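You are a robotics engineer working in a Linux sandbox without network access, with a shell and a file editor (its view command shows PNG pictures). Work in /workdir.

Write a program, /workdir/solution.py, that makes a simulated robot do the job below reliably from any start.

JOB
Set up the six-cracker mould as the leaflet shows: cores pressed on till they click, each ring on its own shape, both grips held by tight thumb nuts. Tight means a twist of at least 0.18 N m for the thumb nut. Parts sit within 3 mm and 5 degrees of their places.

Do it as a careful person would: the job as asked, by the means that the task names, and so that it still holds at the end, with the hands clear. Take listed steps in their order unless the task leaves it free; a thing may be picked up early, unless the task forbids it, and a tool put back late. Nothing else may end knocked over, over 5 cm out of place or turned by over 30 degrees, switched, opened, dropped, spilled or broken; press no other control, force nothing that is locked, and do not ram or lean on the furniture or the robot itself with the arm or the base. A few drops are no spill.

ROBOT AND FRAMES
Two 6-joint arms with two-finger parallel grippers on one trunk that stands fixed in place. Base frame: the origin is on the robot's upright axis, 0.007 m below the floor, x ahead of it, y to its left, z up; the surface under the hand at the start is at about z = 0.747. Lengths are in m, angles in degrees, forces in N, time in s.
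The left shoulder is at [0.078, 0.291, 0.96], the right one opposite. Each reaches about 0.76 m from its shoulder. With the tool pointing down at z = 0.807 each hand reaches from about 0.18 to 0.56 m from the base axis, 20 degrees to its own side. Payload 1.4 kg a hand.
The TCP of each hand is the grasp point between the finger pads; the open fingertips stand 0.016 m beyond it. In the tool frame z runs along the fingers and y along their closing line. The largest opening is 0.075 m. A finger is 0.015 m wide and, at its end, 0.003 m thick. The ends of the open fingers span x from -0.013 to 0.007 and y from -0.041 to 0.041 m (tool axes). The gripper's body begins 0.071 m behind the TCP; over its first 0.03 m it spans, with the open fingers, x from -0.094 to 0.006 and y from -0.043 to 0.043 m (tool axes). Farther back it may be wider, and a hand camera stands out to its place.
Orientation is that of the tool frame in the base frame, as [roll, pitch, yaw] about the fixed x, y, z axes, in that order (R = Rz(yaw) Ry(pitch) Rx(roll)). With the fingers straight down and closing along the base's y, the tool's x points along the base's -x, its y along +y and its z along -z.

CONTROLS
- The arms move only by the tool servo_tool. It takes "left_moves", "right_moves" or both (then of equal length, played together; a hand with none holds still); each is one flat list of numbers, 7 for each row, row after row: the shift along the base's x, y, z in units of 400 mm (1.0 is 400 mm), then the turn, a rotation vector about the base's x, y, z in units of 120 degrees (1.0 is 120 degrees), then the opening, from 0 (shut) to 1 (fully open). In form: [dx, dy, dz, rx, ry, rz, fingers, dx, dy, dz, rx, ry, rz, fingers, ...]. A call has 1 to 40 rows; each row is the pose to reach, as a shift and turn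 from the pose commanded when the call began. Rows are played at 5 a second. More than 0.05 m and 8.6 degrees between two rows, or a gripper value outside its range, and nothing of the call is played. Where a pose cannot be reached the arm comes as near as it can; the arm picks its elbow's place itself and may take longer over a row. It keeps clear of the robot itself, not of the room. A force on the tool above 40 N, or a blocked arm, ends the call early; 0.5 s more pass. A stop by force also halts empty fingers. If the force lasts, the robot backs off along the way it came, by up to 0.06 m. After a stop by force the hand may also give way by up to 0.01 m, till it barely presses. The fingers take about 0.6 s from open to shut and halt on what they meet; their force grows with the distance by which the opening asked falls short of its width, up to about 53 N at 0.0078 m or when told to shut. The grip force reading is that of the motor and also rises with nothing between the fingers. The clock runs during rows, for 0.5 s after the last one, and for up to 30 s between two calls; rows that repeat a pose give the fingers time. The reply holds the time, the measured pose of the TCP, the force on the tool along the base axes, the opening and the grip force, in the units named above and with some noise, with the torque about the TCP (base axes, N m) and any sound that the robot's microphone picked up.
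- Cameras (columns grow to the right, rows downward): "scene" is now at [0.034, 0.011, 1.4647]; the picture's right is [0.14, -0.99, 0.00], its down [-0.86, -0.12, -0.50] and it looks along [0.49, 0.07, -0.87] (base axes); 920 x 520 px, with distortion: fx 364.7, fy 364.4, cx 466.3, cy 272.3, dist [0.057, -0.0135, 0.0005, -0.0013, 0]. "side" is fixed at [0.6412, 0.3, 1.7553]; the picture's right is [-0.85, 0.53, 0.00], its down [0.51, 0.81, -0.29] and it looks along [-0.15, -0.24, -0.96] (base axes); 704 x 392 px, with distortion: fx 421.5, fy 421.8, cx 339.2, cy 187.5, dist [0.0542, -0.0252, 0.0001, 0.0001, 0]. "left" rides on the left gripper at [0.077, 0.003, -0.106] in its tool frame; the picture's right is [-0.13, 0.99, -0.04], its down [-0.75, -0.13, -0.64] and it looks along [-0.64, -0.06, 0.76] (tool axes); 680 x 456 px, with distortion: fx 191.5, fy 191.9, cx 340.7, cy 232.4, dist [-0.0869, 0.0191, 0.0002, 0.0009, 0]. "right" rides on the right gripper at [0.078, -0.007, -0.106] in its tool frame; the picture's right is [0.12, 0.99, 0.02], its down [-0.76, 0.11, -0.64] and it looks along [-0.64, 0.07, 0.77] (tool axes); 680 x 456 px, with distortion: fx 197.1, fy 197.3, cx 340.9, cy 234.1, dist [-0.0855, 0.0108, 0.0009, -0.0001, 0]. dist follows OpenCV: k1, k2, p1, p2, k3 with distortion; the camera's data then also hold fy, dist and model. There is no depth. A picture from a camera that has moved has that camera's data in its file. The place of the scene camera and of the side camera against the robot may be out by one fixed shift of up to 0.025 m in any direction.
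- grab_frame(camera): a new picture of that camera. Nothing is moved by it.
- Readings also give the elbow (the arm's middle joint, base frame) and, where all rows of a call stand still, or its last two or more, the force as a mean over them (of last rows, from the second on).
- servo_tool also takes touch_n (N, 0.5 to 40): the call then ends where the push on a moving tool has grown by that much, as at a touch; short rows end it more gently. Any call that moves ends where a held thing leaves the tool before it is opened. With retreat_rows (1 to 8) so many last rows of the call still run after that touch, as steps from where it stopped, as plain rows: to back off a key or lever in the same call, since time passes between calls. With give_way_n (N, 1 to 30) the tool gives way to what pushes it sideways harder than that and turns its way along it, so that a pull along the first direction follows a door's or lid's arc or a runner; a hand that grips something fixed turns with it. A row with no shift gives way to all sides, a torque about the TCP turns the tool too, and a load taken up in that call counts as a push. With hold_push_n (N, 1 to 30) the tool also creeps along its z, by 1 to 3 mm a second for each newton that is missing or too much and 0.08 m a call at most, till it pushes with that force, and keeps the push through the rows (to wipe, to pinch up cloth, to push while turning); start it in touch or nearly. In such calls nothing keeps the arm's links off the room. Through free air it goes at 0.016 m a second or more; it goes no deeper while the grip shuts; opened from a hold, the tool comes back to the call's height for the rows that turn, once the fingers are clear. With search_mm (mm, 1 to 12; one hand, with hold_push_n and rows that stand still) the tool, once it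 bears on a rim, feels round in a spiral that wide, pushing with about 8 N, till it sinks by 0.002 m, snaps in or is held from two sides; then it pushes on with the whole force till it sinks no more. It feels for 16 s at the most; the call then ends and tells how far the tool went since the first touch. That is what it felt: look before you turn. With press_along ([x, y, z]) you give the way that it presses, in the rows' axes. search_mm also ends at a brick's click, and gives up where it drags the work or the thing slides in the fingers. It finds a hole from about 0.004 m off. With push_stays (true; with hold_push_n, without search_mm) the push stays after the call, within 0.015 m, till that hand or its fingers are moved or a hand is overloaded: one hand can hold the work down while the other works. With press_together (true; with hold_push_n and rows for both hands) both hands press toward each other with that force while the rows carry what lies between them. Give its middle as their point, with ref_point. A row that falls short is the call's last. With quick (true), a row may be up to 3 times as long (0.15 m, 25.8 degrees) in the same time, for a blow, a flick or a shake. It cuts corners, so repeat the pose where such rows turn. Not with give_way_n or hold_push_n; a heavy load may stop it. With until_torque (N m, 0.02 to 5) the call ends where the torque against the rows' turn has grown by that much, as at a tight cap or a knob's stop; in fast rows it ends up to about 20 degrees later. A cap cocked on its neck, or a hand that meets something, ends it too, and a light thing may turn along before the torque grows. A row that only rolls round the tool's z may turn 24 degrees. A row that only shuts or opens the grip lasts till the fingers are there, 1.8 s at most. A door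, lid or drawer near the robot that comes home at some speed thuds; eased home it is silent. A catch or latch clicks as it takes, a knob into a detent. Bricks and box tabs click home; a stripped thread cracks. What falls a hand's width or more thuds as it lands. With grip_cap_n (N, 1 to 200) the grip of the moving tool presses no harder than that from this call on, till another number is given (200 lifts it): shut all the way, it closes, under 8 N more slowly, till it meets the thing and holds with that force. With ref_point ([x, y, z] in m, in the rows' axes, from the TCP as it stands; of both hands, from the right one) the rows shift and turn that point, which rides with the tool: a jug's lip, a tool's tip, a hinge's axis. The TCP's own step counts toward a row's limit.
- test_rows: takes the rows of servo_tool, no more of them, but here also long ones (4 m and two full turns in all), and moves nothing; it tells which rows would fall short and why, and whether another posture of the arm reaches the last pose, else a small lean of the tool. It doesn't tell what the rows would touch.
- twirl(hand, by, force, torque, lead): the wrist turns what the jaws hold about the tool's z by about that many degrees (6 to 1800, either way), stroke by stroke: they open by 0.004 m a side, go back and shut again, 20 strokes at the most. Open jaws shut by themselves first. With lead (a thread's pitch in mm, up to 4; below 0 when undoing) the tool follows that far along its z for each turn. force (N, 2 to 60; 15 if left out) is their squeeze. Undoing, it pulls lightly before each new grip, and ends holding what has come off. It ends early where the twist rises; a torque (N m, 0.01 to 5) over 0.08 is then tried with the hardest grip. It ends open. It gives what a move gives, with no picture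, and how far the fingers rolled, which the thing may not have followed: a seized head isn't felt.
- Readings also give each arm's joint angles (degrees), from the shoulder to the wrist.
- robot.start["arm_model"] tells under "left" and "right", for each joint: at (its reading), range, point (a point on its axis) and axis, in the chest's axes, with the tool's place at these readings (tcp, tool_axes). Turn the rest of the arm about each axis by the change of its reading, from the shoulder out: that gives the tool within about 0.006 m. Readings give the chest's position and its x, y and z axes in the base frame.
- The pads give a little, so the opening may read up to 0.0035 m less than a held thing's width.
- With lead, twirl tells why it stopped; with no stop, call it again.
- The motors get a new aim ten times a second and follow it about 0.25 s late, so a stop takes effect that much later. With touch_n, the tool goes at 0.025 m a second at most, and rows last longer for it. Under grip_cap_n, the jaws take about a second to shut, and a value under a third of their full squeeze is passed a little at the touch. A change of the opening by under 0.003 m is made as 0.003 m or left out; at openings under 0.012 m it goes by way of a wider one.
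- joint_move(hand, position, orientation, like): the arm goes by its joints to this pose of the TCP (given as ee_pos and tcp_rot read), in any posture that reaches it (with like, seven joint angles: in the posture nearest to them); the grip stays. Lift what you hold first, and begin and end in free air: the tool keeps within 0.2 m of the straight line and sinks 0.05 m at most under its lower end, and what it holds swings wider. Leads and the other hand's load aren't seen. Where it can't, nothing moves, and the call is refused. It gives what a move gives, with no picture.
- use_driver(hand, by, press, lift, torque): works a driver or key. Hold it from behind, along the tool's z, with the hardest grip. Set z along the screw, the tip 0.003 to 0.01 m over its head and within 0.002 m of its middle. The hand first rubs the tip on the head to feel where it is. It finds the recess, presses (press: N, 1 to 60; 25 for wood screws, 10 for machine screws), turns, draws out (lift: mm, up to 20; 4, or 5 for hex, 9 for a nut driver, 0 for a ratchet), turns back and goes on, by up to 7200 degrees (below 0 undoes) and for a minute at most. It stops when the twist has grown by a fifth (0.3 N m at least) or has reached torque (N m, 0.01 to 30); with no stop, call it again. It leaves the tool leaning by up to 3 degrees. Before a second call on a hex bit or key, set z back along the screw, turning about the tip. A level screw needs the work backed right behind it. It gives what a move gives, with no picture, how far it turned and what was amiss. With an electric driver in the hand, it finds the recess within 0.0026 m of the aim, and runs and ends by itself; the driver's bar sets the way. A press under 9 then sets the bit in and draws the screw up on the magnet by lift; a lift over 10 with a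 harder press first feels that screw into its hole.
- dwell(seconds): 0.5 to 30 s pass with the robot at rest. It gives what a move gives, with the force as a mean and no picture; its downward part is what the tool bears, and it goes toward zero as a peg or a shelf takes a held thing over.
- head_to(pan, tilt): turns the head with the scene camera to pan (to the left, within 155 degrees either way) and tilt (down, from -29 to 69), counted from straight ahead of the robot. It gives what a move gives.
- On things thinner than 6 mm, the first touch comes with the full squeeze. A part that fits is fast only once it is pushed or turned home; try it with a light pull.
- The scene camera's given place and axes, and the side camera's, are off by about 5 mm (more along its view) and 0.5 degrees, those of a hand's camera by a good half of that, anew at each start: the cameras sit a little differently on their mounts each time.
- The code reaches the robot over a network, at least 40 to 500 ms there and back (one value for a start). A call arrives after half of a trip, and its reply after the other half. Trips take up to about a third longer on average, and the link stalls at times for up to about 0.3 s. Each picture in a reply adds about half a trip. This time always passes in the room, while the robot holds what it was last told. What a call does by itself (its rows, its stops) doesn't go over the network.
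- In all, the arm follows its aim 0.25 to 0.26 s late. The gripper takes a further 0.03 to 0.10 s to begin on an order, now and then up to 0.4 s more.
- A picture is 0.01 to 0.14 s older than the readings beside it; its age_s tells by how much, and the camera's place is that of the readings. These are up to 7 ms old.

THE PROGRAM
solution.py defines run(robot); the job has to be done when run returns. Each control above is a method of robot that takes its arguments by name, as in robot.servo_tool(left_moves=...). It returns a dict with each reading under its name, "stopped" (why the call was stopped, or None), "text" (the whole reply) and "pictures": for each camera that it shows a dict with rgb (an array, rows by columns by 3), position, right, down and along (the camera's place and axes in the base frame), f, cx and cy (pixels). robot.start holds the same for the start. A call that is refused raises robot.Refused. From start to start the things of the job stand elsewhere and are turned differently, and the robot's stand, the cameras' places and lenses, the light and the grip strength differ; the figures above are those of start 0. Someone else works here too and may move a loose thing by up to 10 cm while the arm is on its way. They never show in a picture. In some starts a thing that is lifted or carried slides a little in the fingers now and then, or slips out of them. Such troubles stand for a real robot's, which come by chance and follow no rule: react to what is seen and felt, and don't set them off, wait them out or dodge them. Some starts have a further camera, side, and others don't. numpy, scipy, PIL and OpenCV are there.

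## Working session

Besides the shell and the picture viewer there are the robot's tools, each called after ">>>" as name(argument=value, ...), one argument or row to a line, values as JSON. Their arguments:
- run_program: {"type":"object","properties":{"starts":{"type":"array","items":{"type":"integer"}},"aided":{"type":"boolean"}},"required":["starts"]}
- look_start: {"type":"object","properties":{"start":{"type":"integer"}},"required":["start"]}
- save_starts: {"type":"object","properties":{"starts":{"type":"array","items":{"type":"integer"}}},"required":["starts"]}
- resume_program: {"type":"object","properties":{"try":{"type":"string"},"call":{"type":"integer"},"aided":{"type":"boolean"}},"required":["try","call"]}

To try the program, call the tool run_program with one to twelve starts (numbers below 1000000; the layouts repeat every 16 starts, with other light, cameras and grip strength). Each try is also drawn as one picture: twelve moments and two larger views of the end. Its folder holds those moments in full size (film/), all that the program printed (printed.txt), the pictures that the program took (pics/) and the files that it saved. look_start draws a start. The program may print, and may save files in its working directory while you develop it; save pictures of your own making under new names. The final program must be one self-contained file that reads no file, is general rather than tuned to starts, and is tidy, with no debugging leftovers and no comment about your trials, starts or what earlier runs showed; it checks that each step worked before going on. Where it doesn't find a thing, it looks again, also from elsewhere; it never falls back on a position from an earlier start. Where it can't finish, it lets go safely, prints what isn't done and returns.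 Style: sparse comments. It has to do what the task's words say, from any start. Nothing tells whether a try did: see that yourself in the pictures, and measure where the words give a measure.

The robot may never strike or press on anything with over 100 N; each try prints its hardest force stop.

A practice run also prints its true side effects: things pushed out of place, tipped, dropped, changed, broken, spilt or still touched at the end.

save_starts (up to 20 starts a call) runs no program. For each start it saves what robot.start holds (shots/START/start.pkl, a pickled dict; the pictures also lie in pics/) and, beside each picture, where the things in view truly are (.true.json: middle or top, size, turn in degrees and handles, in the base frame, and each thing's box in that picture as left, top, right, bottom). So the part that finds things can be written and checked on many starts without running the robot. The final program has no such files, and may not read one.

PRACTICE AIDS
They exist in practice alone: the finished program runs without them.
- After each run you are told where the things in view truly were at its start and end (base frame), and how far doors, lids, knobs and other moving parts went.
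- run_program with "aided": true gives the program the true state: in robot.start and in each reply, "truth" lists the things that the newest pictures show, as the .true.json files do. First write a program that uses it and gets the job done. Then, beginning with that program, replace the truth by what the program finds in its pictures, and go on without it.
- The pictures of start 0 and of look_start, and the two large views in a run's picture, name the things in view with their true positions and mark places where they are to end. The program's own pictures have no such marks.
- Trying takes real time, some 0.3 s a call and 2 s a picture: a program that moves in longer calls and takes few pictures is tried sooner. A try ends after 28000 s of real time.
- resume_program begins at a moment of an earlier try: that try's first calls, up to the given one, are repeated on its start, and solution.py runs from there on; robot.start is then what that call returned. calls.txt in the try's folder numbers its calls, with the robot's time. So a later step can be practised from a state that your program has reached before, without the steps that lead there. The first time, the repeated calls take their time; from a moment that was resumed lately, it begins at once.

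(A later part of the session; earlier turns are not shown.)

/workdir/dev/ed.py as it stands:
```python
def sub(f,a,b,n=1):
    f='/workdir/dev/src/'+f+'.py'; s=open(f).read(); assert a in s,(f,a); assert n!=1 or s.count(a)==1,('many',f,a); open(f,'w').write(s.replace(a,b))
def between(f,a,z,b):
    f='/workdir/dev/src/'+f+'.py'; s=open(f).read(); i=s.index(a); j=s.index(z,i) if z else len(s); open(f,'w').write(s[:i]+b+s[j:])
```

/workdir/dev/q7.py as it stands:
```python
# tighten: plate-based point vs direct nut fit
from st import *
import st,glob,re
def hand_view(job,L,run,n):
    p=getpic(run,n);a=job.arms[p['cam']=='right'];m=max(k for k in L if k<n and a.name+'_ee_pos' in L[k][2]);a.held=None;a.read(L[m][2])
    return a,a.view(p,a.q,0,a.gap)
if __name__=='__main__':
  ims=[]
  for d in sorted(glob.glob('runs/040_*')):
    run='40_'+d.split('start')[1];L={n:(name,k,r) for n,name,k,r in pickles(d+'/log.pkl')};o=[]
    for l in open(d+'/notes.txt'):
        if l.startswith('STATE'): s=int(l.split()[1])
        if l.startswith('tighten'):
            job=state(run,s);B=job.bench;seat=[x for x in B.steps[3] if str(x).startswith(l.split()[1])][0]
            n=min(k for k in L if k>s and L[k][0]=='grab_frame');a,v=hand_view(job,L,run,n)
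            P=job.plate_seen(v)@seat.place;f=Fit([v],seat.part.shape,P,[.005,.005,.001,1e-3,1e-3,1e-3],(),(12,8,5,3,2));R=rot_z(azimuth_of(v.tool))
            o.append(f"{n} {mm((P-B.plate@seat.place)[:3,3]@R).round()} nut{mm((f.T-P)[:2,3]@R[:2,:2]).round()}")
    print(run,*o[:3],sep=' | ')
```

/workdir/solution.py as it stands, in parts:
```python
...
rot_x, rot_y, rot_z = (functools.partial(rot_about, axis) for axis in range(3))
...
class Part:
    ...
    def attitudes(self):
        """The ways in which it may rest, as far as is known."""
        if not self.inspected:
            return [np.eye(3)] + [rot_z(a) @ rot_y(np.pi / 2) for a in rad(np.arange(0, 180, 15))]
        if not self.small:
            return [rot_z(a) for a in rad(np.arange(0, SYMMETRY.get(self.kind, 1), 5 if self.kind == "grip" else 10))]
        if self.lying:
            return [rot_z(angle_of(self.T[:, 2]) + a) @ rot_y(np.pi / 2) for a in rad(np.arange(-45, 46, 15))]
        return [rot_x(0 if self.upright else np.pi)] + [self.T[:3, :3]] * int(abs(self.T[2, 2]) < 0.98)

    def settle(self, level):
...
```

```bash
cd /workdir && cat dev/src/f_bench.py; cat dev/w5.py
```

```text
# ---------------------------------------------------------------- what lies where

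MAP_CELL, MAP_SIZE = 0.0015, 700
FAINT, CLEAR = 0.3, 0.56  # merits of a fit


class Bench:
    """The plate, the board under it and the loose parts, as last seen."""

    def __init__(self, plate, k):
        self.plate, self.k, self.parts, self.phantoms = plate, k, [], []
        self.board, self.board_half = plate @ pose(k * np.array([-0.1, 0, PLATE_FOOT])), k * np.array([0.185, 0.275])
        self.home, self.strip, self.steps, self.search_afield = self.board, 0.0, leaflet_steps(k), False
        self.corner, self.clutter = self.board[:3, 3] - MAP_CELL * MAP_SIZE / 2, None

    @property
    def seats(self):
        return [seat for step in self.steps for seat in step]

    @property
    def loose(self):
        return [part for part in self.parts if part.seat is None]

    @property
    def complete(self):
        return len(self.parts) == sum(COUNTS.values())

    @property
    def table(self):
        return self.board[2, 3] - self.k * BOARD_THICKNESS

    @property
    def drawn(self):
        return -(inv(self.home) @ self.board)[0, 3]

    def move_board(self, T):
        for part in self.loose:
            if norm((T - self.board)[:3, 3]) > 0.006 and self.inset(part.middle) > 0:
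                part.T, part.verified = T @ inv(self.board) @ part.T, False
        self.board = T

    def move_plate(self, T):
        """Over more than a nudge, the board goes along with the plate."""
        before, self.plate = self.plate, pose([*T[:2, 3], self.plate[2, 3]], rot_z(yaw_of(T)))
        if norm((self.plate - before)[:3, 3]) > 0.015:
            self.move_board(self.plate @ inv(before) @ self.board)
        for seat in self.seats:
            if seat.part:
                seat.part.T = self.plate @ seat.place

    def inset(self, X):
        """How far inside the board's edge these points are."""
        return (self.board_half - abs(apply(inv(self.board), X)[..., :2])).min(-1)

    def over_plate(self, X, margin=0.0):
        return (abs(apply(inv(self.plate), X)[..., :2]) < self.k * np.array([0.085, 0.16]) + margin).all(-1)

    def on_brink(self, point, may_roll=False):
        """Whether a thing here lies on the strip of table before the board, at its near edge, or may roll there."""
        return apply(inv(self.board), point)[0] + self.board_half[0] < (0.045 if may_roll else 0.008)

    def on_top(self, point):
        """Whether a point is over the board or the table, and not over the plate or the floor."""
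        over_table = apply(inv(self.home), point)[0] > -self.board_half[0] - self.strip
        return not self.over_plate(point) and (self.inset(point) > -0.005 or over_table)

    def level(self, X):
        return np.where(self.inset(X) < 0, self.table, self.board[2, 3])

    def board_corners(self, margin=0.0):
        return apply(self.board, [(*(self.board_half + margin) * s, 0) for s in ((1, 1), (-1, 1), (-1, -1), (1, -1))])

    def solids(self, but=None):
        return [(plate_shape(self.k), self.plate)] + [(p.shape, p.T) for p in self.parts if p is not but]

    def landmarks(self):
        """What shows where the plate is: its bare pads, and the rings and grips that sit on it."""
        rings, grips = self.steps[1:3]
        shape = [pad for pad, seat in zip(pad_tops(self.k), rings) if not seat.done]
        return shape + [seat.part.body.filled(seat.place[:3, 3]) for seat in rings + grips if seat.done]

    def fit_plate(self, view, sigma, reaches, start=None):
        others = [(p.shape, p.T) for p in self.parts if not (p.seat and p.seat.done) or p.seat.small]
        fit = Fit([view], self.landmarks(), self.plate if start is None else start, sigma, others, reaches)
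        snap(view, [(self.landmarks(), fit.T)], f'plate {fit.count} {fit.found:.2f}')  # dev
        return fit

    def track_plate(self, view):
        """Finds the plate again near where it was."""
        poses = [self.plate @ pose(R=rot_z(a)) for a in rad(np.arange(-12, 13, 2))]
        start = search([view], self.landmarks(), poses, 0.04)[0][1]
        fit = self.fit_plate(view, [0.01, 0.01, 1e-5, 1e-5, 1e-5, 0.05], (3, 2, 2), start)
        if fit.merit < 0.25:
            fit = find_plate(view, self.plate[2, 3], self.k, 0.15)
        if not fit:
            raise Trouble("the plate is not to be seen")
        note('plate', mm(difference(fit.T, self.plate)), round(fit.merit, 2))  # dev
        self.move_plate(fit.T)

    def learn_colours(self, views):
        """Sets a camera's white by the grey plate, and its other colours by the things found so far."""
        def pixels(X):
            return np.vstack([v.sample(v.rgb, v.project(X))[v.sees(v.project(X))] for v in views])

        def field(xs, ys, z):
            return pixels(apply(self.plate, self.k * np.array(list(itertools.product(xs, ys, [z])))))

        def hue(rgb):
            return np.median(chroma(rgb, palette.white), 0)

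        palette = views[0].palette
        grey = field(np.linspace(-0.07, 0.07, 9), (-0.12, -0.039, 0.039, 0.12), PLATE_TOP)
        palette.white = np.median((grey + 1) / (grey.mean(1, keepdims=True) + 1), 0).astype(np.float32)
        wood = chroma(field(np.linspace(-0.26, -0.095, 35), np.linspace(-0.22, 0.22, 70), PLATE_FOOT), palette.white)
        board = np.median(wood, 0)
        wood = wood[wood[:, 1] > 0.5 * board[1]]
        grip = np.median(wood[wood[:, 0] > np.percentile(wood[:, 0], 92)], 0)
        around = field(np.linspace(-0.35, 0.2, 40), np.linspace(-0.35, 0.35, 40), PLATE_FOOT)
        table = hue(around[chroma(around, palette.white).sum(1) < -0.35])
        palette.colours.update(board=np.array([0.85 * board, 1.15 * board]),
                               table=np.array([0.8 * table, 1.3 * table]),
                               yellow=np.array(COLOURS["yellow"]),
                               brown=np.maximum(grip, board + [0.15, -0.15]) + [(0, 0), (0.25, 0.05)])
        for colour in ("brown", *SIDES):
            rgb = [np.zeros((0, 3))]
            for view, part in itertools.product(views, [p for p in self.parts if p.body.colour == colour]):
                X, out, _ = outline(view, part.shape, part.T, self.solids(part))
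                X = X - 0.004 * out / norm(out, axis=1, keepdims=True)
                at = view.project(apply(part.T, X if part.body.wall else np.vstack([X, X / 2])))
                rgb.append(view.sample(view.rgb, at)[view.sees(at)])
            rgb = np.vstack(rgb)
            if len(rgb) > 30:
                purity = chroma(rgb, palette.white) @ (np.mean(COLOURS[colour], 0) - np.mean(COLOURS["board"], 0))
                rgb = rgb[purity > np.percentile(purity, 30 if colour in SIDES else 10)]
                shades = [hue(third) for third in np.array_split(rgb[np.argsort(rgb.sum(1))], 3)]
                pads = [field((x - 0.012, x + 0.012), (y - 0.012, y + 0.012), 0)
                        for c, x, y in PAD_PLACES if c == colour]
                shades = shades + [hue(np.vstack(pads))] if pads else [1.2 * shades[0]] + shades
                palette.colours[colour] = np.array(shades)
        brass = board + (0.0, 0.6) * (palette.colours["yellow"][-2] - board) - (0.04, 0)
        palette.colours["yellow"] = np.vstack([palette.colours["yellow"], brass])
        palette.update()
        for view in views:
            view.repaint()

    def find_board(self, view):
        """Finds where the table shows behind the plate, before it, and to both sides alike."""
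        bounds = []
        for axis, signs, start, span in ((0, [1], 0.05, (-0.24, 0.24)), (0, [-1], 0.18, (-0.24, 0.24)),
                                         (1, [1, -1], 0.2, (-0.22, 0.06))):
            steps = np.arange(start, start + 0.22, 0.002)
            grid = np.full((len(steps), 80, 3), self.k * PLATE_FOOT)
            grid[..., axis], grid[..., 1 - axis] = steps[:, None] * np.resize(signs, 80), np.linspace(*span, 80)
            at = view.project(apply(self.plate, grid))
            table = (view.sample(view.likeness("table"), at) * view.sees(at)).sum(1) / (view.sees(at).sum(1) + 1)
            bounds.append(steps[table > 0.5 * table.max()][[0, -1]])
        (far, _), (near, edge), (side, _) = bounds
        self.board = self.plate @ pose([(far - near) / 2, 0, self.k * PLATE_FOOT])
        self.board_half = np.array([(far + near) / 2, side])
        self.fit_board(view, 0.03, 0.0003)
        self.home, self.strip = self.board, edge - near + 0.005

    def fit_board(self, view, size_sigma=1e-5, side_sigma=0.003):
        """Fits the board's rectangle to where it borders on the table."""
        view.maps["wood"] = 1 - view.likeness("table")
        T, half = self.board, self.board_half
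        for reach in (9, 6, 3, 2):
            shape = [Prism("wood", 4, 2 * half[0], -self.k * BOARD_THICKNESS, 0, length=2 * half[1])]
            X, at, across = find_edges(view, outline(view, shape, T, self.solids()), T, reach)

            def misses(d):
                moved = apply(T @ pose([*d[:2], 0], rot_z(d[2])), X * [*(1 + d[3:] / half), 1])
                edges = ((view.project(moved) - at) * across).sum(1)
                return np.r_[edges, d[:3] / [0.03, side_sigma, 0.03], d[3:] / size_sigma]

            d = least_squares(misses, np.zeros(5), loss="soft_l1", f_scale=0.3, x_scale="jac").x
            T, half = T @ pose([*d[:2], 0], rot_z(d[2])), half + d[3:]
        self.move_board(T)
        self.board_half = half

    def resting(self, view, part, pixel, R):
        """The pose of a part that rests, turned by R, with its middle at this pixel."""
        height = part.half_height if abs(R[2, 2]) > 0.5 else part.half_width
        beyond = -self.inset(view.on_level(pixel, self.board[2, 3] + height)[0]) / part.half_width
        beyond += 0.8 * (part.kind == "core" and beyond > 0)
        drop = self.k * BOARD_THICKNESS * np.interp(beyond, (0, 0.9, 1.2), (0, 0.5, 1))
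        return pose(view.on_level(pixel, self.board[2, 3] + height - drop)[0], R)

    def may_tilt(self, part, T):
        """A part lies flat unless it is on the plate or astride the board's edge."""
        inset = self.inset(T[:3, 3])
        if part.kind in SIDES:
            astride = -0.045 < inset < 0.018
        else:
            astride = inset < 0.005 and self.inset(apply(T, part.body.points)).max() > -0.005
        return astride or self.over_plate(T[:3, 3])

    def rest_sigma(self, part, T, views):
        tilted = self.may_tilt(part, T)
        height, tilt = (0.0025 if len(views) > 1 else 0.0004) + 0.0012 * tilted, 0.2 if tilted else 0.003
        return [0.01, 0.01, height, tilt, tilt, 0.5]

    def match(self, views, part, pixel, radius):
        """The best fit of a part near this pixel of the first view. A nut seldom rests on its rim."""
        others, height_known = self.solids(part), part.verified and (part.inspected or self.over_plate(part.middle))
        poses = [pose(part.middle, R) if height_known else self.resting(views[0], part, pixel, R)
                 for R in part.attitudes()]
        close = views[0].pixel_size(poses[0][:3, 3]) < 0.0015
        leaning = close and part.kind == "nut" and not part.inspected and self.may_tilt(part, poses[0])
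        if leaning:
            poses += [poses[0] @ pose(R=rot(tilt * heading(a)))
                      for tilt in rad([20, 40]) for a in rad(np.arange(0, 360, 30))]
        found = search(views, part.shape, poses, radius, others)
        fits, reaches = [], (4, 3, 2) if close else (2, 2)
        for lying in (False, True):
            for score, T in [f for f in found if (abs(f[1][2, 2]) < 0.5) == lying][:3 if leaning else 1]:
                if score > (0.12 if part.verified else 0.2):
                    fits.append(Fit(views, part.shape, T, self.rest_sigma(part, T, views), others, reaches))
        for fit in fits if close and part.kind == "core" else []:  # in the shade it is nearly as brown as the board
            edges = np.mean([crispness(view, outline(view, part.shape, fit.T, others, 1.5), fit.T) for view in views])
            fit.merit = max(fit.merit, (fit.merit + edges) / 2 - 0.1)
        return max(fits, key=lambda f: f.merit - 0.15 * (part.kind == "nut" and abs(f.T[2, 2]) < 0.5), default=None)

    def align(self, view, point):
        """Shifts the parts round a point together to where this camera sees them, then fits each."""
        near = [part for part in self.loose if norm(part.middle - point) < part.body.radius + 0.085]
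        shifts = disc(0.012, 0.0015)
        scores = -5 * norm(shifts, axis=1)
        for part in near:
            scores += contrast(view, outline(view, part.shape, part.T, self.solids(part), 4), part.T, shifts, 2.5)[0]
        note('  align', len(near), mm(shifts[scores.argmax()]))  # dev
        for part in near:
            part.T = shifted(part.T, shifts[scores.argmax()])
        for part in near:
            if part.inspected:
                fit = Fit([view], part.shape, part.T, [0.002, 0.002, 1e-4, 1e-3, 1e-3, 0.1], self.solids(part), (3, 2))
                part.T = fit.T if fit.merit > 0.55 else part.T

    def plausible(self, view, part, T, others):
        """Whether a part could lie here, apart from the others, and would then mostly show."""
        point = T[:3, 3]
        if not self.on_top(point) or any(norm(point - other.T[:3, 3]) <= 1.6 * part.half_width for other in others):
            return False
        return 2 * len(outline(view, part.shape, T, self.solids())[0]) > len(outline(view, part.shape, T)[0])

    def detect(self, view, kind, margin):
        """Fits of this kind of part to all that the known things leave unexplained."""
        part, fits = Part(kind, self.k, None), []
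        free = view.cover(self.board_corners(margin), 0) & (view.blind == 0)
        free &= view.likeness(part.body.colour) > (0.7 if kind == "core" else 0.5)
        for shape, T in self.solids():
            free &= ~view.cover(apply(T, shape[0].points), 1)
        for grain in (6, 3, 3, 3):
            known = len(fits)
            solid = free.astype(np.uint8)
            if kind == "nut":  # its top may gleam white
                solid = cv2.morphologyEx(solid, cv2.MORPH_CLOSE, np.ones((7, 7), np.uint8))
            if not part.body.wall:
                solid = cv2.morphologyEx(solid, cv2.MORPH_OPEN, np.ones((grain, grain), np.uint8))
            for left, top, width, height, area in cv2.connectedComponentsWithStats(solid)[2][1:]:
                pixel = (left + (width - 1) / 2, top + (height - 1) / 2)
                size = view.pixel_size(view.on_level(pixel, self.board[2, 3])[0])
                if area * size ** 2 < 0.2 * part.body.radius * part.half_width:
                    continue
                radius = min(abs(size * max(width, height) / 2 - part.body.radius) + 0.008, 0.07)
                fit = self.match([view], part, pixel, radius)
                if fit and fit.merit > FAINT and self.plausible(view, part, fit.T, fits + self.parts):
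                    fits.append(fit)
                    free &= ~view.mask(apply(fit.T, part.body.points), 1)
                else:
                    free[top:top + height, left:left + width] &= width * height > 2500
            if len(fits) == known and grain == 3:
                break
        return fits

    def missing(self, kind):
        return COUNTS[kind] - sum(part.kind == kind for part in self.parts)

    def vain_looks(self, point):
        return sum(norm(point - place) < 0.015 for place in self.phantoms)

    def doubts(self, point):
        """What speaks against a part being here: a hand has not found it, or it would be off the board, or far off."""
        inset = self.inset(point)
        return self.vain_looks(point) + int(inset < 0) + 2 * int(inset < -0.01 and not self.on_brink(point))

    def add_missing(self, view, margin, least=FAINT, expected=()):
        """Much looks faintly like a small part, so at first only a clear, an expected or a likely one is believed."""
        for kind in COUNTS:
            fits = self.detect(view, kind, margin) if self.missing(kind) else []
            for fit in sorted(fits, key=lambda f: 0.1 * self.doubts(f.T[:3, 3]) * (f.merit < CLEAR) - f.merit):
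                part = Part(kind, self.k, fit.T, self.vain_looks(fit.T[:3, 3]))
                likely = self.search_afield or not part.small or kind == "nut" and self.doubts(part.middle) < 2
                likely |= any(old.kind == kind and old.distance(part.middle) < 0.004 for old in expected)
                if self.missing(kind) and (fit.merit > CLEAR or likely and fit.merit > least + 0.15 * part.failures):
                    self.parts.append(part)
                    self.parts[-1].merit = fit.merit  # dev

    def dismiss(self, part):
        self.parts.remove(part)
        self.phantoms.append(part.middle)

    def weed(self, view):
        """Dismisses what the head took for a part, if it does not show in this picture from near by."""
        for part in self.loose:
            if not part.verified and norm(part.middle - view.eye) < 0.3 and view.sees(view.project(part.points)).all():
                fit = self.match([view], part, view.project(part.middle), 0.015)
                if not fit or fit.merit < FAINT:
                    note('  weeded', part, mm(part.middle), fit and fit.merit)  # dev
                    self.dismiss(part)

    def survey(self, view):
        """Finds the loose parts anew. What a hand has seen from near by stands unless this picture tells otherwise."""
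        before = [part for part in self.loose if view.sees(view.project(part.points)).mean() > 0.5]
        self.parts = [part for part in self.parts if part not in before]
        self.add_missing(view, 0.05, expected=before)
        if self.search_afield:
            self.add_missing(view, 0.16, 0.45)
        found = self.loose
        for old, new in sorted(itertools.product(before, found), key=lambda p: norm(p[0].middle - p[1].middle)):
            if old in before and new in found and old.kind == new.kind and norm(old.middle - new.middle) < 0.013:
                before.remove(old)
                found.remove(new)
                self.parts[self.parts.index(new)] = old
                old.inspected &= not old.lying
                if not old.verified or not old.inspected:
                    old.T = new.T
        before.sort(key=lambda p: -min([1] + [norm(p.middle - new.middle) for new in found if new.kind == p.kind]))
        for old in before:
            old.inspected = not old.small
            if self.missing(old.kind):
                self.parts.append(old)

    def map_clutter(self, view):
        """What is not bare table counts as low beside the board, and as tall where it is large and behind it."""
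        X = np.dstack([np.moveaxis(np.indices((MAP_SIZE, MAP_SIZE)), 0, -1) * MAP_CELL + self.corner[:2],
                       np.full((MAP_SIZE, MAP_SIZE), self.table)])
        known = view.cover(self.board_corners(0.004), 1)
        for shape, T in self.solids():
            known |= view.mask(apply(T, shape[0].points), 3)
        taken = (view.sample(np.maximum(view.likeness("table"), known), view.project(X)) < 0.5).astype(np.uint8)
        depth = apply(inv(self.board), X)[..., 0] / self.board_half[0]
        remote = self.inset(X) < -0.035
        for part in self.loose:
            remote &= norm((X - part.middle)[..., :2], axis=-1) > part.body.radius + np.where(depth > 1, 0.065, 0.025)
        low = (cv2.morphologyEx(taken, cv2.MORPH_OPEN, np.ones((5, 5))) > 0) & (depth > -1)
        tall = (cv2.morphologyEx(taken, cv2.MORPH_OPEN, np.ones((25, 25))) > 0) & (depth > 0.7)
        trunk = (abs(X) < TRUNK_CORNER).all(-1)
        self.clutter = self.table + np.select([tall, trunk, low, remote & (depth > -1)], [0.3, 0.09, 0.045, 0.025])

    def relief(self, but=None):
        """The height of the highest thing over each cell of the map."""
        bodies = [self.board_corners()] + [part.points for part in self.parts if part is not but]
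        bodies += [apply(self.plate, prism.points) for prism in plate_shape(self.k) + plate_fittings(self.k)]
        heights = np.zeros((MAP_SIZE, MAP_SIZE))
        for X in sorted(bodies, key=lambda X: X[:, 2].max()):
            hull = cv2.convexHull(((X - self.corner)[:, 1::-1] / MAP_CELL).round().astype(np.int32))
            cv2.fillConvexPoly(heights, hull, round(X[:, 2].max(), 3))
        return np.maximum(heights, self.clutter)
# leaning nuts: inspection and first single view, against truth
from q7 import *
import glob
cases=[('46_152',108),('46_168',108),('46_184',108),('46_152',217)]
for run in ('41_120','41_112','37_80','37_88','34_72','33_40'):
    d=rundir(run);S=sorted(int(f.split('_')[-1][:-4]) for f in glob.glob(d+'/state_*.pkl'))
    F=[int(f.split('_')[-2]) for f in sorted(glob.glob(d+'/snaps/*_nut.jpg'))]
    cases+=[(run,s) for s in S if F.count(s+4)==2]
ims=[]
for run,s in cases:
    d=rundir(run);L={n:(name,k,r) for n,name,k,r in pickles(d+'/log.pkl')};G=[k for k in L if L[k][0]=='grab_frame' and k>s][:3]
    job=state(run,s);B=job.bench;vs=[hand_view(job,L,run,k)[1] for k in G]
    p=min([p for p in B.loose if p.kind=='nut'],key=lambda p:norm(p.middle-vs[1].tool[:3,3]));t=min([t for t in L[G[1]][2]['truth'] if 'nut' in t['name']],key=lambda t:norm(p.middle-t['centre']))
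    p.inspected=False;B.align(vs[0],p.middle);job.sight(p,vs[:2],.008);a=NOTES[-1][-19:];ax=deg(angle_of(p.T[:,2])-yaw_of(B.board)).round();h=mm(p.middle[2]-B.table);ins=mm(B.inset(p.middle));p.inspected=True
    pl=Planner(B,job.hands,p);m=pl.to_spot([])
    B.align(vs[2],p.middle);job.sight(p,vs[2:],.007)
    print(run,s,'true',t['tilt'],'|',a,'axis',ax,'h',h,'inset',ins,'|',NOTES[-1][13:],'| plan %.1f'%m.cost,m.arm.name,'lean',deg(m.lean).round(),'az',deg(azimuth_of(m.pick)).round(),'true lean',(180-deg(tilt_of(m.pick))).round(),'roll',deg(np.arcsin(m.pick[2,1])).round())
```

```bash
cd /workdir && cat > dev/e70.py <<'EOF'
from ed import *
sub('c_parts','''        return [rot_x(0 if self.upright else np.pi)] + [self.T[:3, :3]] * int(abs(self.T[2, 2]) < 0.98)
''','''        if self.leaning:
            return [self.T[:3, :3]]
        return [rot_x(0 if self.upright else np.pi)] + [self.T[:3, :3]] * int(abs(self.T[2, 2]) < 0.98)
''')
EOF
python3 dev/e70.py && python3 dev/build.py && cp dev/final_v13.py solution.py && time python3 dev/w5.py; cat dev/build.py
```

```text
46_152 108 true 42 |  tilt 43 merit 0.79 axis -166.0 h 10.0 inset -13.3 | [ 0.1  0.4 -0.5] tilt 42 merit 0.43 | plan 0.8 left lean -20.0 az 15.0 true lean 24.0 roll -5.0
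46_168 108 true 42 |  tilt 45 merit 0.75 axis -168.0 h 10.2 inset -13.0 | [ 0.2 -0.3 -0.5] tilt 47 merit 0.69 | plan 0.9 left lean -20.0 az 15.0 true lean 26.0 roll -7.0
46_184 108 true 42 |  tilt 46 merit 0.81 axis -169.0 h 10.1 inset -13.3 | [ 0.4 -0.6 -0.9] tilt 50 merit 0.56 | plan 0.9 left lean -20.0 az -3.0 true lean 27.0 roll 11.0
46_152 217 true 18 |  tilt 15 merit 0.69 axis 175.0 h 9.5 inset -13.1 | [-0.2 -0.6 -0.7] tilt 12 merit 0.50 | plan 0.7 left lean 10.0 az -20.0 true lean 24.0 roll 3.0
41_120 133 true 0 | ] tilt 4 merit 0.66 axis -55.0 h 6.7 inset -19.1 | [ 0.4 -0.2 -0.3] tilt 2 merit 0.61 | plan 0.3 left lean 20.0 az -3.0 true lean 18.0 roll 3.0
import glob,sys,os
src=''.join(open(f).read() for f in sorted(glob.glob('/workdir/dev/src/*.py')))
open('/workdir/dev/prog.py','w').write(src+'\ndef note(*a): pass\ndef mm(x): return (np.array(x)*1e3).round(1)\ndef snap(*a,**k): pass\n')
if len(sys.argv)>1:
    if sys.argv[1]=='final': open('/workdir/solution.py','w').write(''.join(l for l in src.splitlines(True) if not l.rstrip().endswith('# dev')))
    else: open('/workdir/solution.py','w').write(src+'\n\n'+open('/workdir/dev/hooks.py').read()+'\n\n'+open(f'/workdir/dev/exp/{sys.argv[1]}.py').read().replace('@ARG',(sys.argv+[''])[2]))
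real	0m4.403s
user	0m4.475s
sys	0m0.108s
```

```bash
cd /workdir && cat dev/src/g_plan.py dev/src/d_arm.py
```

```text
# ---------------------------------------------------------------- choosing grasps and places

LEANS = rad(np.arange(0, 51, 5))
AZIMUTHS = rad(np.arange(0, 360, 15))
PLAY = np.array([0.010, 0.0065, 0.004])
Move = namedtuple("Move", "cost arm part lean pick place seat by_ends", defaults=[None] * 7)
NO_MOVE = Move(np.inf)


def cheapest(moves):
    return min(moves, key=lambda move: move.cost, default=NO_MOVE)


def hand_points(arm, opening):
    """Points on the hand, each with the room it needs below and beside it."""
    rows = []
    for back in (0, 0.004, 0.008, 0.013, 0.019, 0.027, 0.037, 0.047, 0.057, 0.064, 0.069, 0.071, 0.082):
        rear = -np.interp(back, (0, 0.057, 0.066, 0.071), (0.004, 0.057, 0.073, 0.095))
        outer = opening / 2 + 0.003 + 0.26 * back
        for x, y in ((0.007, opening / 2), (rear, opening / 2), (0.007, outer), (rear / 2, outer), (rear, outer)):
            rows += [(x, side * y, 0.015 - back, 0.05 * back, 0.07 * back) for side in (-1, 1)]
    rows += [(x, y, -0.071, 0.005, 0.008) for x in (-0.094, -0.07, 0.006) for y in np.linspace(-0.043, 0.043, 5)]
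    rows += [(x, y, -0.1, 0.005, 0.008) for x in (-0.094, 0.006) for y in (-0.043, 0, 0.043)]
    for lens in (arm.mount[:3, 3], (0.075, 0, -0.114)):
        rows += [(*lens, 0.015, 0.011), (*lens, 0.008, 0.018)]
    return np.array(rows + [(*-TOOL, 0.055, 0.045)])


def tip_drop(lean):
    """How far the finger tips reach below the pinch."""
    return 0.007 * np.cos(lean) + 0.006 * abs(np.sin(lean))


class Room:
    """For any point over the bench, how far it is sideways from the nearest thing that reaches its height.

    One part may be left out. Where a hand sees that part sunk into the board, it sees all round it as much lower."""

    def __init__(self, bench, but=None):
        heights = bench.relief(but)
        self.corner, self.levels, self.but = bench.corner, np.unique(heights[::2, ::2]), but
        cells = (cv2.distanceTransform((heights <= z).astype(np.uint8), cv2.DIST_L2, 5) for z in (0, *self.levels))
        self.fields = np.array([cv2.convertScaleAbs(np.minimum(distances, 85), alpha=3) for distances in cells])
        if but:
            self.levels -= np.clip(bench.level(but.middle) + 0.0005 - but.points[:, 2].min(), 0, 0.004)

    def free(self, X, below=0.0):
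        i, j = np.moveaxis(np.clip((X - self.corner)[..., :2] / MAP_CELL + 0.5, 0, MAP_SIZE - 1).astype(int), -1, 0)
        return (self.fields[np.searchsorted(self.levels, X[..., 2] - below), i, j] / 3 - 0.5) * MAP_CELL

    def clearance(self, T, points):
        return (self.free(apply(T, points[:, :3]), points[:, 3]) - points[:, 4]).min(-1)

    def pinches_more(self, T, width):
        """Whether another thing would come between the fingers as they close on the part that is left out."""
        edges = [(x, side * (width / 2 - 0.003), 0.013 - back)
                 for back in np.arange(0, 0.06, 0.006) for x in (0.005, -back) for side in (-1, 1)]
        return self.but is not None and self.free(apply(T, edges)).min(-1) < 0

    def rate(self, arm, T, width):
        """The cost of each hand pose round something of this width, infinite where it won't do, and its opening."""
        openings = np.clip(width + 2 * PLAY, 0, FULL_GAP)
        costs, reached = np.full(T.shape[:-2] + PLAY.shape, np.inf), arm.spare(T) > rad(1.5)
        for i, opening in enumerate(openings):
            room = np.minimum(self.clearance(T[reached], hand_points(arm, opening)), PLAY[i])
            spare = arm.spare(T[reached], opening)
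            cost = 3 * (1 - room / PLAY[0]) ** 4 + 5 * np.maximum(1 - room / 0.003, 0)
            cost += 2 * np.maximum(1 - spare / rad(14), 0) ** 2
            costs[..., i][reached] = np.where((room > 0) & (spare > rad(1.5)), cost, np.inf)
        return np.where(self.pinches_more(T, width), np.inf, costs.min(-1)), openings[costs.argmin(-1)]


def lean_cost(lean):
    return ((lean - rad(20)) / rad(30)) ** 2


def vagueness(arm, part, lean, T):
    """A hand that leans far sees poorly what it holds, and a stretched arm comes to rest far off its aim."""
    easy = rad(29 if part.kind == "nut" else 35)
    return 1.5 * max((lean - easy) / rad(7), 0) ** 2 + 4 * max(1 - arm.spare(T) / rad(8), 0)


def grasps(part, T, leans, by_ends=False):
    """Hand poses, by lean and azimuth, that take a part at pose T. A lying one is first taken towards its lower end."""
    leans, along = np.reshape(leans, (-1, 1)), angle_of(T[:, 2])
    if abs(T[2, 2]) >= 0.5:
        level = T if T[2, 2] > 0 else T @ pose(R=rot_x(np.pi))
        short = part.overhang + 0.003 * (part.kind in SIDES) * (leans[..., None] > rad(47))
        return level @ hand_pose(part.pinch - short * heading(part.azimuths), part.azimuths, leans)
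    point = T[:3, 3] + np.maximum(tip_drop(leans) + 0.0012 - part.half_width, 0)[..., None] * UP
    if by_ends:
        off = np.array([(0, 0, 0.0015), (0, 0.004, 0.0015), (0, -0.004, 0.0015), (0, 0, 0.009)] * 2) @ rot_z(-along)
        return hand_pose(point + off, along + np.repeat([np.pi / 2, -np.pi / 2], 4), leans)
    return hand_pose(point + 0.002 * T[:3, 2], along + np.array([np.pi, 0]), leans)


def round_nut(point, azimuth, lean):
    """Hand poses for turning a nut. It sits well ahead in the pads, for a hard twist rolls it backwards."""
    return hand_pose(point - 0.003 * heading(azimuth), azimuth, lean)


class Planner:
    """The ways to move one part, as things lie now. It is not put down near a part that is to be shunned."""

    def __init__(self, bench, hands, part, shunned=None):
        self.bench, self.hands, self.part, self.shunned, self.room = bench, hands, part, shunned, Room(bench, part)
        xs, ys = (np.arange(margin - half, half - 0.02, 0.016) for half, margin in zip(bench.board_half, (0.06, 0.024)))
        spots = apply(bench.board, list(itertools.product(xs, ys, [0])))
        around = self.space(spots) - part.half_width
        good = (around > 0.011) & (norm((spots - part.middle)[:, :2], axis=1) > 0.02 * (part.failures > 0))
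        self.spots = spots[good]
        self.spot_costs = 2 * np.maximum(1 - around[good] / 0.045, 0) ** 2 + norm(self.spots - part.middle, axis=1)
        self.whim, self.rated = np.random.default_rng(part.failures), {}

    def space(self, X):
        """The free board round these points. Where a part was lost from sight, it may still stand."""
        limits = [self.room.free(X + 0.003 * UP), self.bench.inset(X)]
        limits += [norm((X - place)[..., :2], axis=-1) - 0.015 for place in self.bench.phantoms]
        if self.shunned:
            limits.append(norm(X - self.shunned.middle, axis=-1) - self.shunned.half_width - 0.04)
        return np.min(limits, 0)

    def rate(self, arm, T, by_ends=False):
        """After failures some chance enters, so that another way gets tried."""
        costs = self.room.rate(arm, T, self.part.width(by_ends))[0]
        return costs + 0.5 * min(self.part.failures, 3) * self.whim.random(costs.shape)

    def best_by_lean(self, arm, T, leans):
        poses = grasps(self.part, T, leans)
        ahead = poses[..., 1, 1] * np.cos(arm.bearing(T[:3, 3])) - poses[..., 0, 1] * np.sin(arm.bearing(T[:3, 3]))
        askew = np.maximum(abs(poses[..., 2, 1]) - 0.2, 0)
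        costs = self.rate(arm, poses) + 0.3 * (1 - ahead) + 10 * askew
        return costs.min(1), poses[np.arange(len(poses)), costs.argmin(1)]

    def seatings(self, seats):
        """For each arm and lean, the best way into one of the seats, as yet without a pick."""
        part = self.part
        for arm in self.hands:
            ways = [(*self.best_by_lean(arm, self.bench.plate @ seat.place, LEANS), seat) for seat in seats]
            for i, lean in enumerate(LEANS):
                moves = []
                for costs, places, seat in ways:
                    cost = costs[i] + lean_cost(lean) + vagueness(arm, part, lean, places[i])
                    cost += norm(places[i, :3, 3] - part.middle)
                    moves.append(Move(cost, arm, part, lean, None, places[i], seat))
                if cheapest(moves).cost < np.inf:
                    yield cheapest(moves)

    def to_seat(self, seats):
        moves = []
        for move in self.seatings(seats):
            (cost,), (pick,) = self.best_by_lean(move.arm, self.part.T, move.lean)
            moves.append(move._replace(cost=move.cost + cost, pick=pick))
        return cheapest(moves)

    def spot_poses(self, lean, lying):
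        part = self.part
        height = max(tip_drop(lean) + 0.0012, part.half_width) if lying else part.half_height + part.pinch[2]
        return hand_pose(self.spots[:, None] + height * UP, AZIMUTHS, lean)

    def rate_spots(self, arm, lean, lying, by_ends=False):
        key = (arm, lean, lying, by_ends)
        if key not in self.rated:
            self.rated[key] = self.rate(arm, self.spot_poses(lean, lying), by_ends)
        return self.rated[key]

    def handiness(self, seats):
        """For each spot and azimuth, the cost of bringing the upright part from there into a seat."""
        seatings = sorted(self.seatings(seats), key=lambda move: move.cost)
        takers = [move for arm in self.hands for move in [m for m in seatings if m.arm is arm][:2]]
        takers = takers or [Move(0, arm, lean=rad(40)) for arm in self.hands]
        costs = np.min([move.cost + self.rate_spots(move.arm, move.lean, False) for move in takers], 0)
        return np.min([np.roll(costs, int(round(a / AZIMUTHS[1])), 1) for a in self.part.azimuths], 0)

    def best_spot(self, arm, lean, lying, later=0, by_ends=False):
        costs = self.rate_spots(arm, lean, lying, by_ends) + later + self.spot_costs[:, None]
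        if self.part.kind == "grip":
            axis = self.spots[:, None, None] + np.linspace(-0.055, 0.055, 7)[:, None] * heading(AZIMUTHS)[:, None]
            costs[self.space(axis).min(-1) < 0.024] = np.inf
        if not costs.size:
            return np.inf, None
        return costs.min(), self.spot_poses(lean, lying).reshape(-1, 4, 4)[costs.argmin()]

    def to_spot(self, seats):
        """A move to a free spot on the board that leaves the part upright, or a step nearer to that."""
        later = np.minimum(self.handiness(seats), np.inf if seats and self.part.upright else 8)
        if self.part.lying:
            return cheapest(move for arm in self.hands
                            for move in (*self.uprightings(arm, later), *self.turnings(arm, later)))
        moves, swing = [], rad(85 if self.part.kind == "nut" else 70)
        for arm in self.hands:
            leans = rad([-30, -20, -10] * self.part.leaning + [0, 10, 20, 30, 40] * bool(self.part.upright) + [45, 50])
            for lean, cost, pick in zip(leans, *self.best_by_lean(arm, self.part.T, leans)):
                if cost < np.inf:
                    more, place = (self.best_spot(arm, lean, False, later) if self.part.upright
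                                   else self.best_spot(arm, lean - swing, True))
                    cost += lean_cost(np.pi - tilt_of(pick)) * (1 + 2 * self.part.leaning)
                    moves.append(Move(cost + more, arm, self.part, lean, pick, place))
        return cheapest(moves)

    def put_aside(self, arm):
        """Where to put down a part that is in the hand, so that it stands if that can be had."""
        axis = arm.hold[:3, 2]
        lean = np.arctan2(-axis[0], -axis[2])
        lying = not rad(-35) < lean < rad(55)
        lean = np.clip(wrap(lean + np.pi / 2, np.pi) if lying else lean, rad(-35), rad(50))
        cost, place = self.best_spot(arm, lean, lying)
        return place if cost < np.inf else None

    def stroke(self, point):
        """The arm, lean and run of azimuths that turn a nut at this point farthest clockwise in one grip."""
        ways = []
        for arm, lean in itertools.product(self.hands, LEANS):
            azimuths = arm.bearing(point) + rad(np.arange(77, -78, -7))
            costs = self.room.rate(arm, round_nut(point, azimuths, lean), self.part.width())[0]
            for limit in (0.15, 0.5, 1.2):
                for first, last in np.nonzero(np.diff(np.r_[False, costs < limit, False]))[0].reshape(-1, 2):
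                    worth = np.log(last - first) - limit - abs(lean - rad(15))
                    worth += 0.2 * self.part.failures * self.whim.random()
                    ways += [(worth, arm, lean, azimuths[first:last])] * int(last - first > 6)
        if not ways:
            raise Trouble("there is no room to turn a nut")
        return max(ways, key=lambda way: way[0])[1:]

    def rakings(self, grip):
        """Ways to draw a ring nearer with a grip, held by one end, that slopes into it. Their place is a path."""
        ring, source = self.part, Planner(self.bench, self.hands, grip)
        inside = np.r_[ring.middle[:2], self.bench.level(ring.points).max() + 2 * ring.half_height - 0.012]
        for arm, lean in itertools.product(self.hands, LEANS[-4:]):
            (cost,), (pick,) = source.best_by_lean(arm, grip.T, lean)
            if cost == np.inf:
                continue
            end = grip.middle + grip.body.offsets[0] * heading(azimuth_of(pick)) - grip.half_height * UP
            for turn, slope, short in itertools.product((-20, -10, 0, 10, 20), (7, 11, 15), (0, 0.007, 0.014)):
                azimuth = arm.bearing(ring.middle) + rad(turn)
                way = -np.arange(0, 0.07, 0.003)[:, None] * heading(azimuth)
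                clear = np.logical_and.accumulate(self.room.free(ring.middle + way, 0.003) > ring.body.radius)
                way = way[:max(clear.sum(), 9)]
                T = hand_pose(np.zeros(3), azimuth, lean - rad(slope))
                path = shifted(T, inside - short * heading(azimuth) - apply(T @ inv(pick), end) + way)
                more = source.rate(arm, path).max() + 200 * short - slope / 4 - len(way) / 8
                yield Move(cost + more, arm, grip, lean, pick, path)

    def uprightings(self, arm, later):
        """The hand swings a lying part most of the way up, and it rocks the rest."""
        leans = np.arange(-40, 56, 5)
        picks = grasps(self.part, self.part.T, rad(leans))
        stand = functools.cache(lambda lean: self.best_spot(arm, rad(lean), False, later))
        for ((i, flipped), cost), rest in itertools.product(np.ndenumerate(self.rate(arm, picks)), (0, 5, 10, 15, 20)):
            lean = leans[i] + (90 - rest) * (1 if flipped else -1)
            if cost < np.inf and -40 <= lean <= 50:
                more, place = stand(lean)
                yield Move(cost + more + (rest / 14) ** 2, arm, self.part, rad(leans[i]), picks[i, flipped], place)

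    def turnings(self, arm, later):
        """A lying part, taken by its sides or by its ends, is laid where it can be stood up next."""
        steep = np.min([self.rate_spots(hand, rad(45), True) for hand in self.hands], 0) + later.min(initial=8) + 3
        for by_ends, lean in itertools.product((False, True), rad([-20, 0, 15, 30, 40])):
            picks = grasps(self.part, self.part.T, lean, by_ends)[0]
            for pick, cost in zip(picks, self.rate(arm, picks, by_ends)):
                if cost < np.inf:
                    turn = azimuth_of(pick) - angle_of(-self.part.T[:, 2])
                    more, place = self.best_spot(arm, lean, True, np.roll(steep, round(turn / AZIMUTHS[1]), 1), by_ends)
                    total = cost + more + lean_cost(lean) / 4 + 150 * norm(apply(pick, PINCH) - self.part.middle)
                    yield Move(total, arm, self.part, lean, pick, place, None, by_ends)


# ---------------------------------------------------------------- arms

STIFFNESS = np.array([80.0, 80, 80, 10, 10, 10])
FULL_GAP = 0.075
SLIDING_LAG = rad([0.24, 0.8, 0.2, 0.2, 0.38, 0.34])
FINGER = np.array([(0.007, 0, 0.015), (-0.004, 0, 0.015), (0.007, 0.003, 0.015), (0.009, 0.022, -0.057),
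                   (0.009, 0.023, -0.072), (0.009, 0, -0.072), (-0.06, 0, -0.07), (-0.06, 0.023, -0.07)])
PALM = np.array(list(itertools.product((0.008, -0.09), (-0.045, 0.045), (-0.068, -0.11))))
WRIST_BLOCK = np.array(list(itertools.product((-0.012, -0.075), (-0.032, 0.032), (-0.10, -0.19))))


def weight_torques(q):
    """Rough torque of gravity on the pitching joints and the wrist."""
    upper, fore, hand = q[1], q[1] + q[2], q[1] + q[2] + q[3]
    wrist = 1.3 * np.sin(hand) - 0.07 * np.cos(hand)
    elbow = wrist + 4.1 * np.sin(fore - 0.24)
    return np.array([0, elbow + 7 * np.sin(upper), elbow, wrist, 0.5 * np.sin(q[4]) * np.cos(hand), 0])


def camera_pose(picture):
    u, _, v = np.linalg.svd(np.array([picture["right"], picture["down"], picture["along"]], float).T)
    return pose(picture["position"], u @ v)


def servo(paths, may_stop=False, **options):
    """Plays a list of joint aims for each of one or two arms."""
    arms = list(paths)
    paths = {arm: np.clip(paths[arm], JOINT_MIN + 0.005, JOINT_MAX - 0.005) for arm in arms}
    for first in range(0, len(paths[arms[0]]), 40):
        moves = {arm.name + "_moves": arm.rows(paths[arm][first:first + 40]) for arm in arms}
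        reply = arms[0].robot.servo_tool(**moves, **options)
        fell_short = "out of reach" in reply["text"]
        if len(arms) == 1:
            arms[0].twin.stand_by(reply)
        for arm in arms:
            arm.aim = np.array(paths[arm][first:first + 40][-1])
            arm.read(reply)
            if reply["stopped"] or fell_short:
                arm.aim, arm.aim_known = arm.q.copy(), False
        if fell_short:
            raise Trouble("a move fell short")
        if reply["stopped"]:
            if not may_stop:
                raise Trouble(reply["stopped"])
            break
    return reply


class Arm:
    """One arm. Its joints are soft: aim is what they are told, q what the motors read, tool where the hand truly is."""

    def __init__(self, robot, name):
        self.robot, self.name, self.side = robot, name, {"left": -1, "right": 1}[name]
        self.errors, self.lag = np.zeros(30), SLIDING_LAG.copy()
        self.twin, self.held, self.hold, self.sounds = None, None, None, []
        self.read(robot.start)
        self.palette = Palette()
        self.mount = inv(forward(self.side, self.q)) @ camera_pose(robot.start["pictures"][name])
        self.first_q, self.aim, self.aim_known = self.q, self.q.copy(), False
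        self.opening = self.width = FULL_GAP

    def read(self, reply):
        def value(key):
            return np.array(reply[f"{self.name}_{key}"], float)

        q = rad(np.delete(value("joint angles"), 2) - [0, 0, 0, 0, 90, 0])
        T = pose(value("ee_pos"), Rotation.from_euler("xyz", value("tcp_rot"), degrees=True).as_matrix())
        weight = np.array([10.0, 10, 10, 1, 1, 1])
        A = np.vstack([jacobian(self.side, q, T[:3, 3]) * weight[:, None], np.eye(6)])
        b = np.r_[weight * difference(T, forward(self.side, q)), np.zeros(6)]
        self.q = q + np.linalg.lstsq(A, b, rcond=None)[0]
        self.gap, self.twist = float(value("finger_gap")), value("torque")[2]
        self.sounds += [line for line in reply["text"].splitlines() if line.startswith("heard")]
        if self.held:
            self.held.T = self.tool @ self.hold

    @property
    def drive(self):
        return np.clip((self.aim - self.q) / rad(0.1), -1, 1)

    @property
    def camera_mount(self):
        return twisted(self.mount, self.errors[6:12])

    @property
    def root(self):
        return arm_root(self.side) + self.errors[24:27]

    @property
    def footing(self):
        """How the arm as a whole sits off its place on the trunk."""
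        return pose(self.root, rot(self.errors[27:])) @ pose(-arm_root(self.side))

    def joint_error(self, q, drive):
        """True angles minus readings: offsets, backlash and bending under the arm's weight."""
        offset, _, backlash, bending, _ = self.errors.reshape(5, 6)
        return offset - backlash * drive + bending * weight_torques(q)

    def true_pose(self, q, drive=0):
        return self.footing @ forward(self.side, q + self.joint_error(q, drive))

    @property
    def tool(self):
        return self.true_pose(self.q, self.drive)

    def pinch_jacobian(self, q):
        q = q + self.joint_error(q, 0)
        return jacobian(self.side, q, apply(forward(self.side, q), PINCH))[:3]

    def bearing(self, point):
        return angle_of(point[:3] - self.root)

    def distance(self, point):
        return norm((point[:3] - self.root)[:2])

    def spare(self, T, opening=0.0):
        """The angle left to the nearest joint limit at each of these poses; nearness to the trunk counts alike."""
        q = inverse(self.side, inv(self.footing) @ T) - self.errors[:6]
        joints = (np.minimum(q - JOINT_MIN, JOINT_MAX - q) * [1, 1, 0.5, 1, 1, 1]).min(-1)
        return np.nan_to_num(np.minimum(joints, 6 * body_clearance(self.side, q, opening)), nan=-1.0)

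    def solve(self, T, drive=0):
        if self.spare(T) < rad(-2.5):
            raise Trouble("a pose is out of reach")
        q = inverse(self.side, inv(self.footing) @ T)
        return q - self.joint_error(q, drive)

    def rows(self, path):
        start = forward(self.side, self.aim)
        steps = [difference(forward(self.side, q), start) for q in path]
        return [float(x) for d in steps for x in (*d[:3] / 0.4, *deg(d[3:]) / 120, self.opening / FULL_GAP)]

    def line(self, start, end, speed=0.2, least=1):
        """Joint aims from start to end, at up to speed metres a second and easing in and out."""
        poses = [forward(self.side, q) for q in np.linspace(start, end, 9)]
        steps = np.array([difference(b, a) for a, b in zip(poses, poses[1:])])
        length = 8 * max(norm(steps[:, :3], axis=1).max(), 0.3 * norm(steps[:, 3:], axis=1).max())
        count = max(int(np.ceil(1.25 * length / (0.2 * speed))), least)
        shares = np.arange(1, count + 1) / count
        return [start + (t - 0.25 * np.sin(2 * np.pi * t) / (2 * np.pi)) * (end - start) for t in shares]

    def reset_aim(self):
        """After a stop the aim is unknown; a joint move to where the arm stands sets it anew."""
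        if self.aim_known:
            return
        T = forward(self.side, self.q)
        angles = Rotation.from_matrix(T[:3, :3]).as_euler("xyz", degrees=True)
        try:
            reply = self.robot.joint_move(hand=self.name, position=T[:3, 3].tolist(), orientation=angles.tolist())
        except self.robot.Refused:
            return
        self.aim, self.aim_known = self.q.copy(), not reply["stopped"]
        self.read(reply)
        self.twin.stand_by(reply)

    def stand_by(self, reply):
        """A stop of the other arm sets this one's aim, too, to where it stands."""
        if reply["stopped"]:
            self.read(reply)
            self.aim = self.q.copy()

    def swing(self, *stations):
        self.reset_aim()
        servo({self: [q for a, b in zip((self.aim,) + stations, stations) for q in self.line(a, b)]})
        self.aim_known &= abs(self.aim - self.q).max() < rad(2.2)
        if not self.aim_known: note('  DESYNC', self.robot.n, deg(self.aim - self.q).round(1))  # dev

    def descent(self, q):
        """A step of the joints that lowers the pinch straight by 3 cm with every joint turning, so that none sticks."""
        J, step, give = self.pinch_jacobian(q), rad([1.0, 2.8, 2.3, 0, 0, 2.0]), np.array([0.01, 1, 1, 100, 100, 0.01])
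        return step + give * (J.T @ np.linalg.solve(J * give @ J.T, -0.03 * UP - J @ step))

    def above(self, q, height):
        for _ in range(3):
            q = q - self.descent(q) * height / 0.09
        return q

    def land(self, T, height=0.03, free=False):
        """Comes straight down to a pose, allowing for the joints' friction. free: it meets nothing there."""
        self.reset_aim()
        way = np.clip(self.descent(self.solve(T)) / (2 * self.lag), -1, 1)
        goal = self.solve(T, way)
        path = self.line(self.aim, self.above(goal, height), 0.1, 2)
        path += [self.above(goal, h) + way * self.lag for h in np.linspace(height, 0, int(height / 0.0075 + 1.5))[1:]]
        servo({self: path})
        if free:
            self.lag = np.clip(self.lag + 0.15 * way * (goal - self.q), 0.4 * SLIDING_LAG, 1.8 * SLIDING_LAG)

    def rise(self, height):
        self.reset_aim()
        way = np.clip(self.descent(self.q) / (2 * self.lag), -1, 1)
        path = [self.above(self.q, h) - way * self.lag for h in np.linspace(0, height, int(height / 0.01 + 2))[1:]]
        servo({self: self.line(self.aim, path[0]) + path[1:]})

    def pushing(self, q, force):
        """The aim at which the arm, held up at q, pushes with this force."""
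        return q + force @ self.pinch_jacobian(q) / STIFFNESS

    def bear(self, q, force, speed=0.1, may_stop=False):
        return servo({self: self.line(self.aim, self.pushing(q, -force * UP), speed, 3)}, may_stop)

    def wiggle(self, T, force):
        """Bears down lightly at T while it twists the held part to and fro and pushes it round with growing force."""
        middle, path = (T @ self.hold)[:3, 3], []
        for i, size in enumerate(np.r_[np.linspace(0.2, 1, 26), 0.5, 0]):
            turn = pose(middle, rot_z(rad(3) * np.sin(np.pi * (i + 1) / 2))) @ pose(-middle)
            path.append(self.pushing(self.solve(turn @ T), force * size * heading(0.7 * i) - 2.5 * UP))
        servo({self: self.line(self.aim, path[0]) + path[1:]})

    def relax(self, opening=None):
        """Takes the load off what the hand touches, and then opens if told to."""
        self.reset_aim()
        servo({self: self.line(self.aim, self.q, 0.1, 2)})
        if opening:
            self.fingers(opening)

    def tracing(self, poses, force=0):
        """Aims that lead the hand through these poses against its friction."""
        qs = np.array([self.solve(T) for T in poses])
        ways = np.clip(np.gradient(qs, axis=0) / rad(0.1), -1, 1)
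        path = [self.pushing(q, -force * UP) + way * self.lag for q, way in zip(qs, ways)]
        return self.line(self.aim, path[0]) + path[1:]

    def fingers(self, opening, force=200):
        self.opening = float(np.clip(opening, 0, FULL_GAP))
        servo({self: [self.aim] * 3}, grip_cap_n=force)

    @property
    def gripping(self):
        return self.gap > 0.0004 and abs(self.gap + 0.001 - self.width) < 0.0035

    def clasp(self, width=None, force=200):
        """Shuts the fingers and tells whether they met something, of this width if one is given."""
        self.fingers(0, force)
        self.width = width or max(self.gap, 0.008)
        return self.gripping

    def shoot(self):
        """A picture and the readings that go with it. A hand that is still sliding is waited for."""
        for _ in range(4):
            picture, before = self.robot.grab_frame(camera=self.name)["pictures"][self.name], self.tool
            self.q = inverse(self.side, camera_pose(picture) @ inv(self.mount))
            if norm((self.tool - before)[:3, 3]) < 0.0025:
                break
        return picture, self.q, self.drive, self.gap

    def view(self, picture, q, drive, gap):
        tool = self.true_pose(q, drive)
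        view = View(picture, tool @ self.camera_mount, self.palette)
        view.tool = tool
        for side in (-1, 1):
            view.hide(apply(tool, (FINGER + [0, gap / 2, 0]) * [1, side, 1]), 2)
        for block in (PALM, WRIST_BLOCK):
            view.hide(apply(tool, block), 4)
        return view

    def look(self):
        return self.view(*self.shoot())
```

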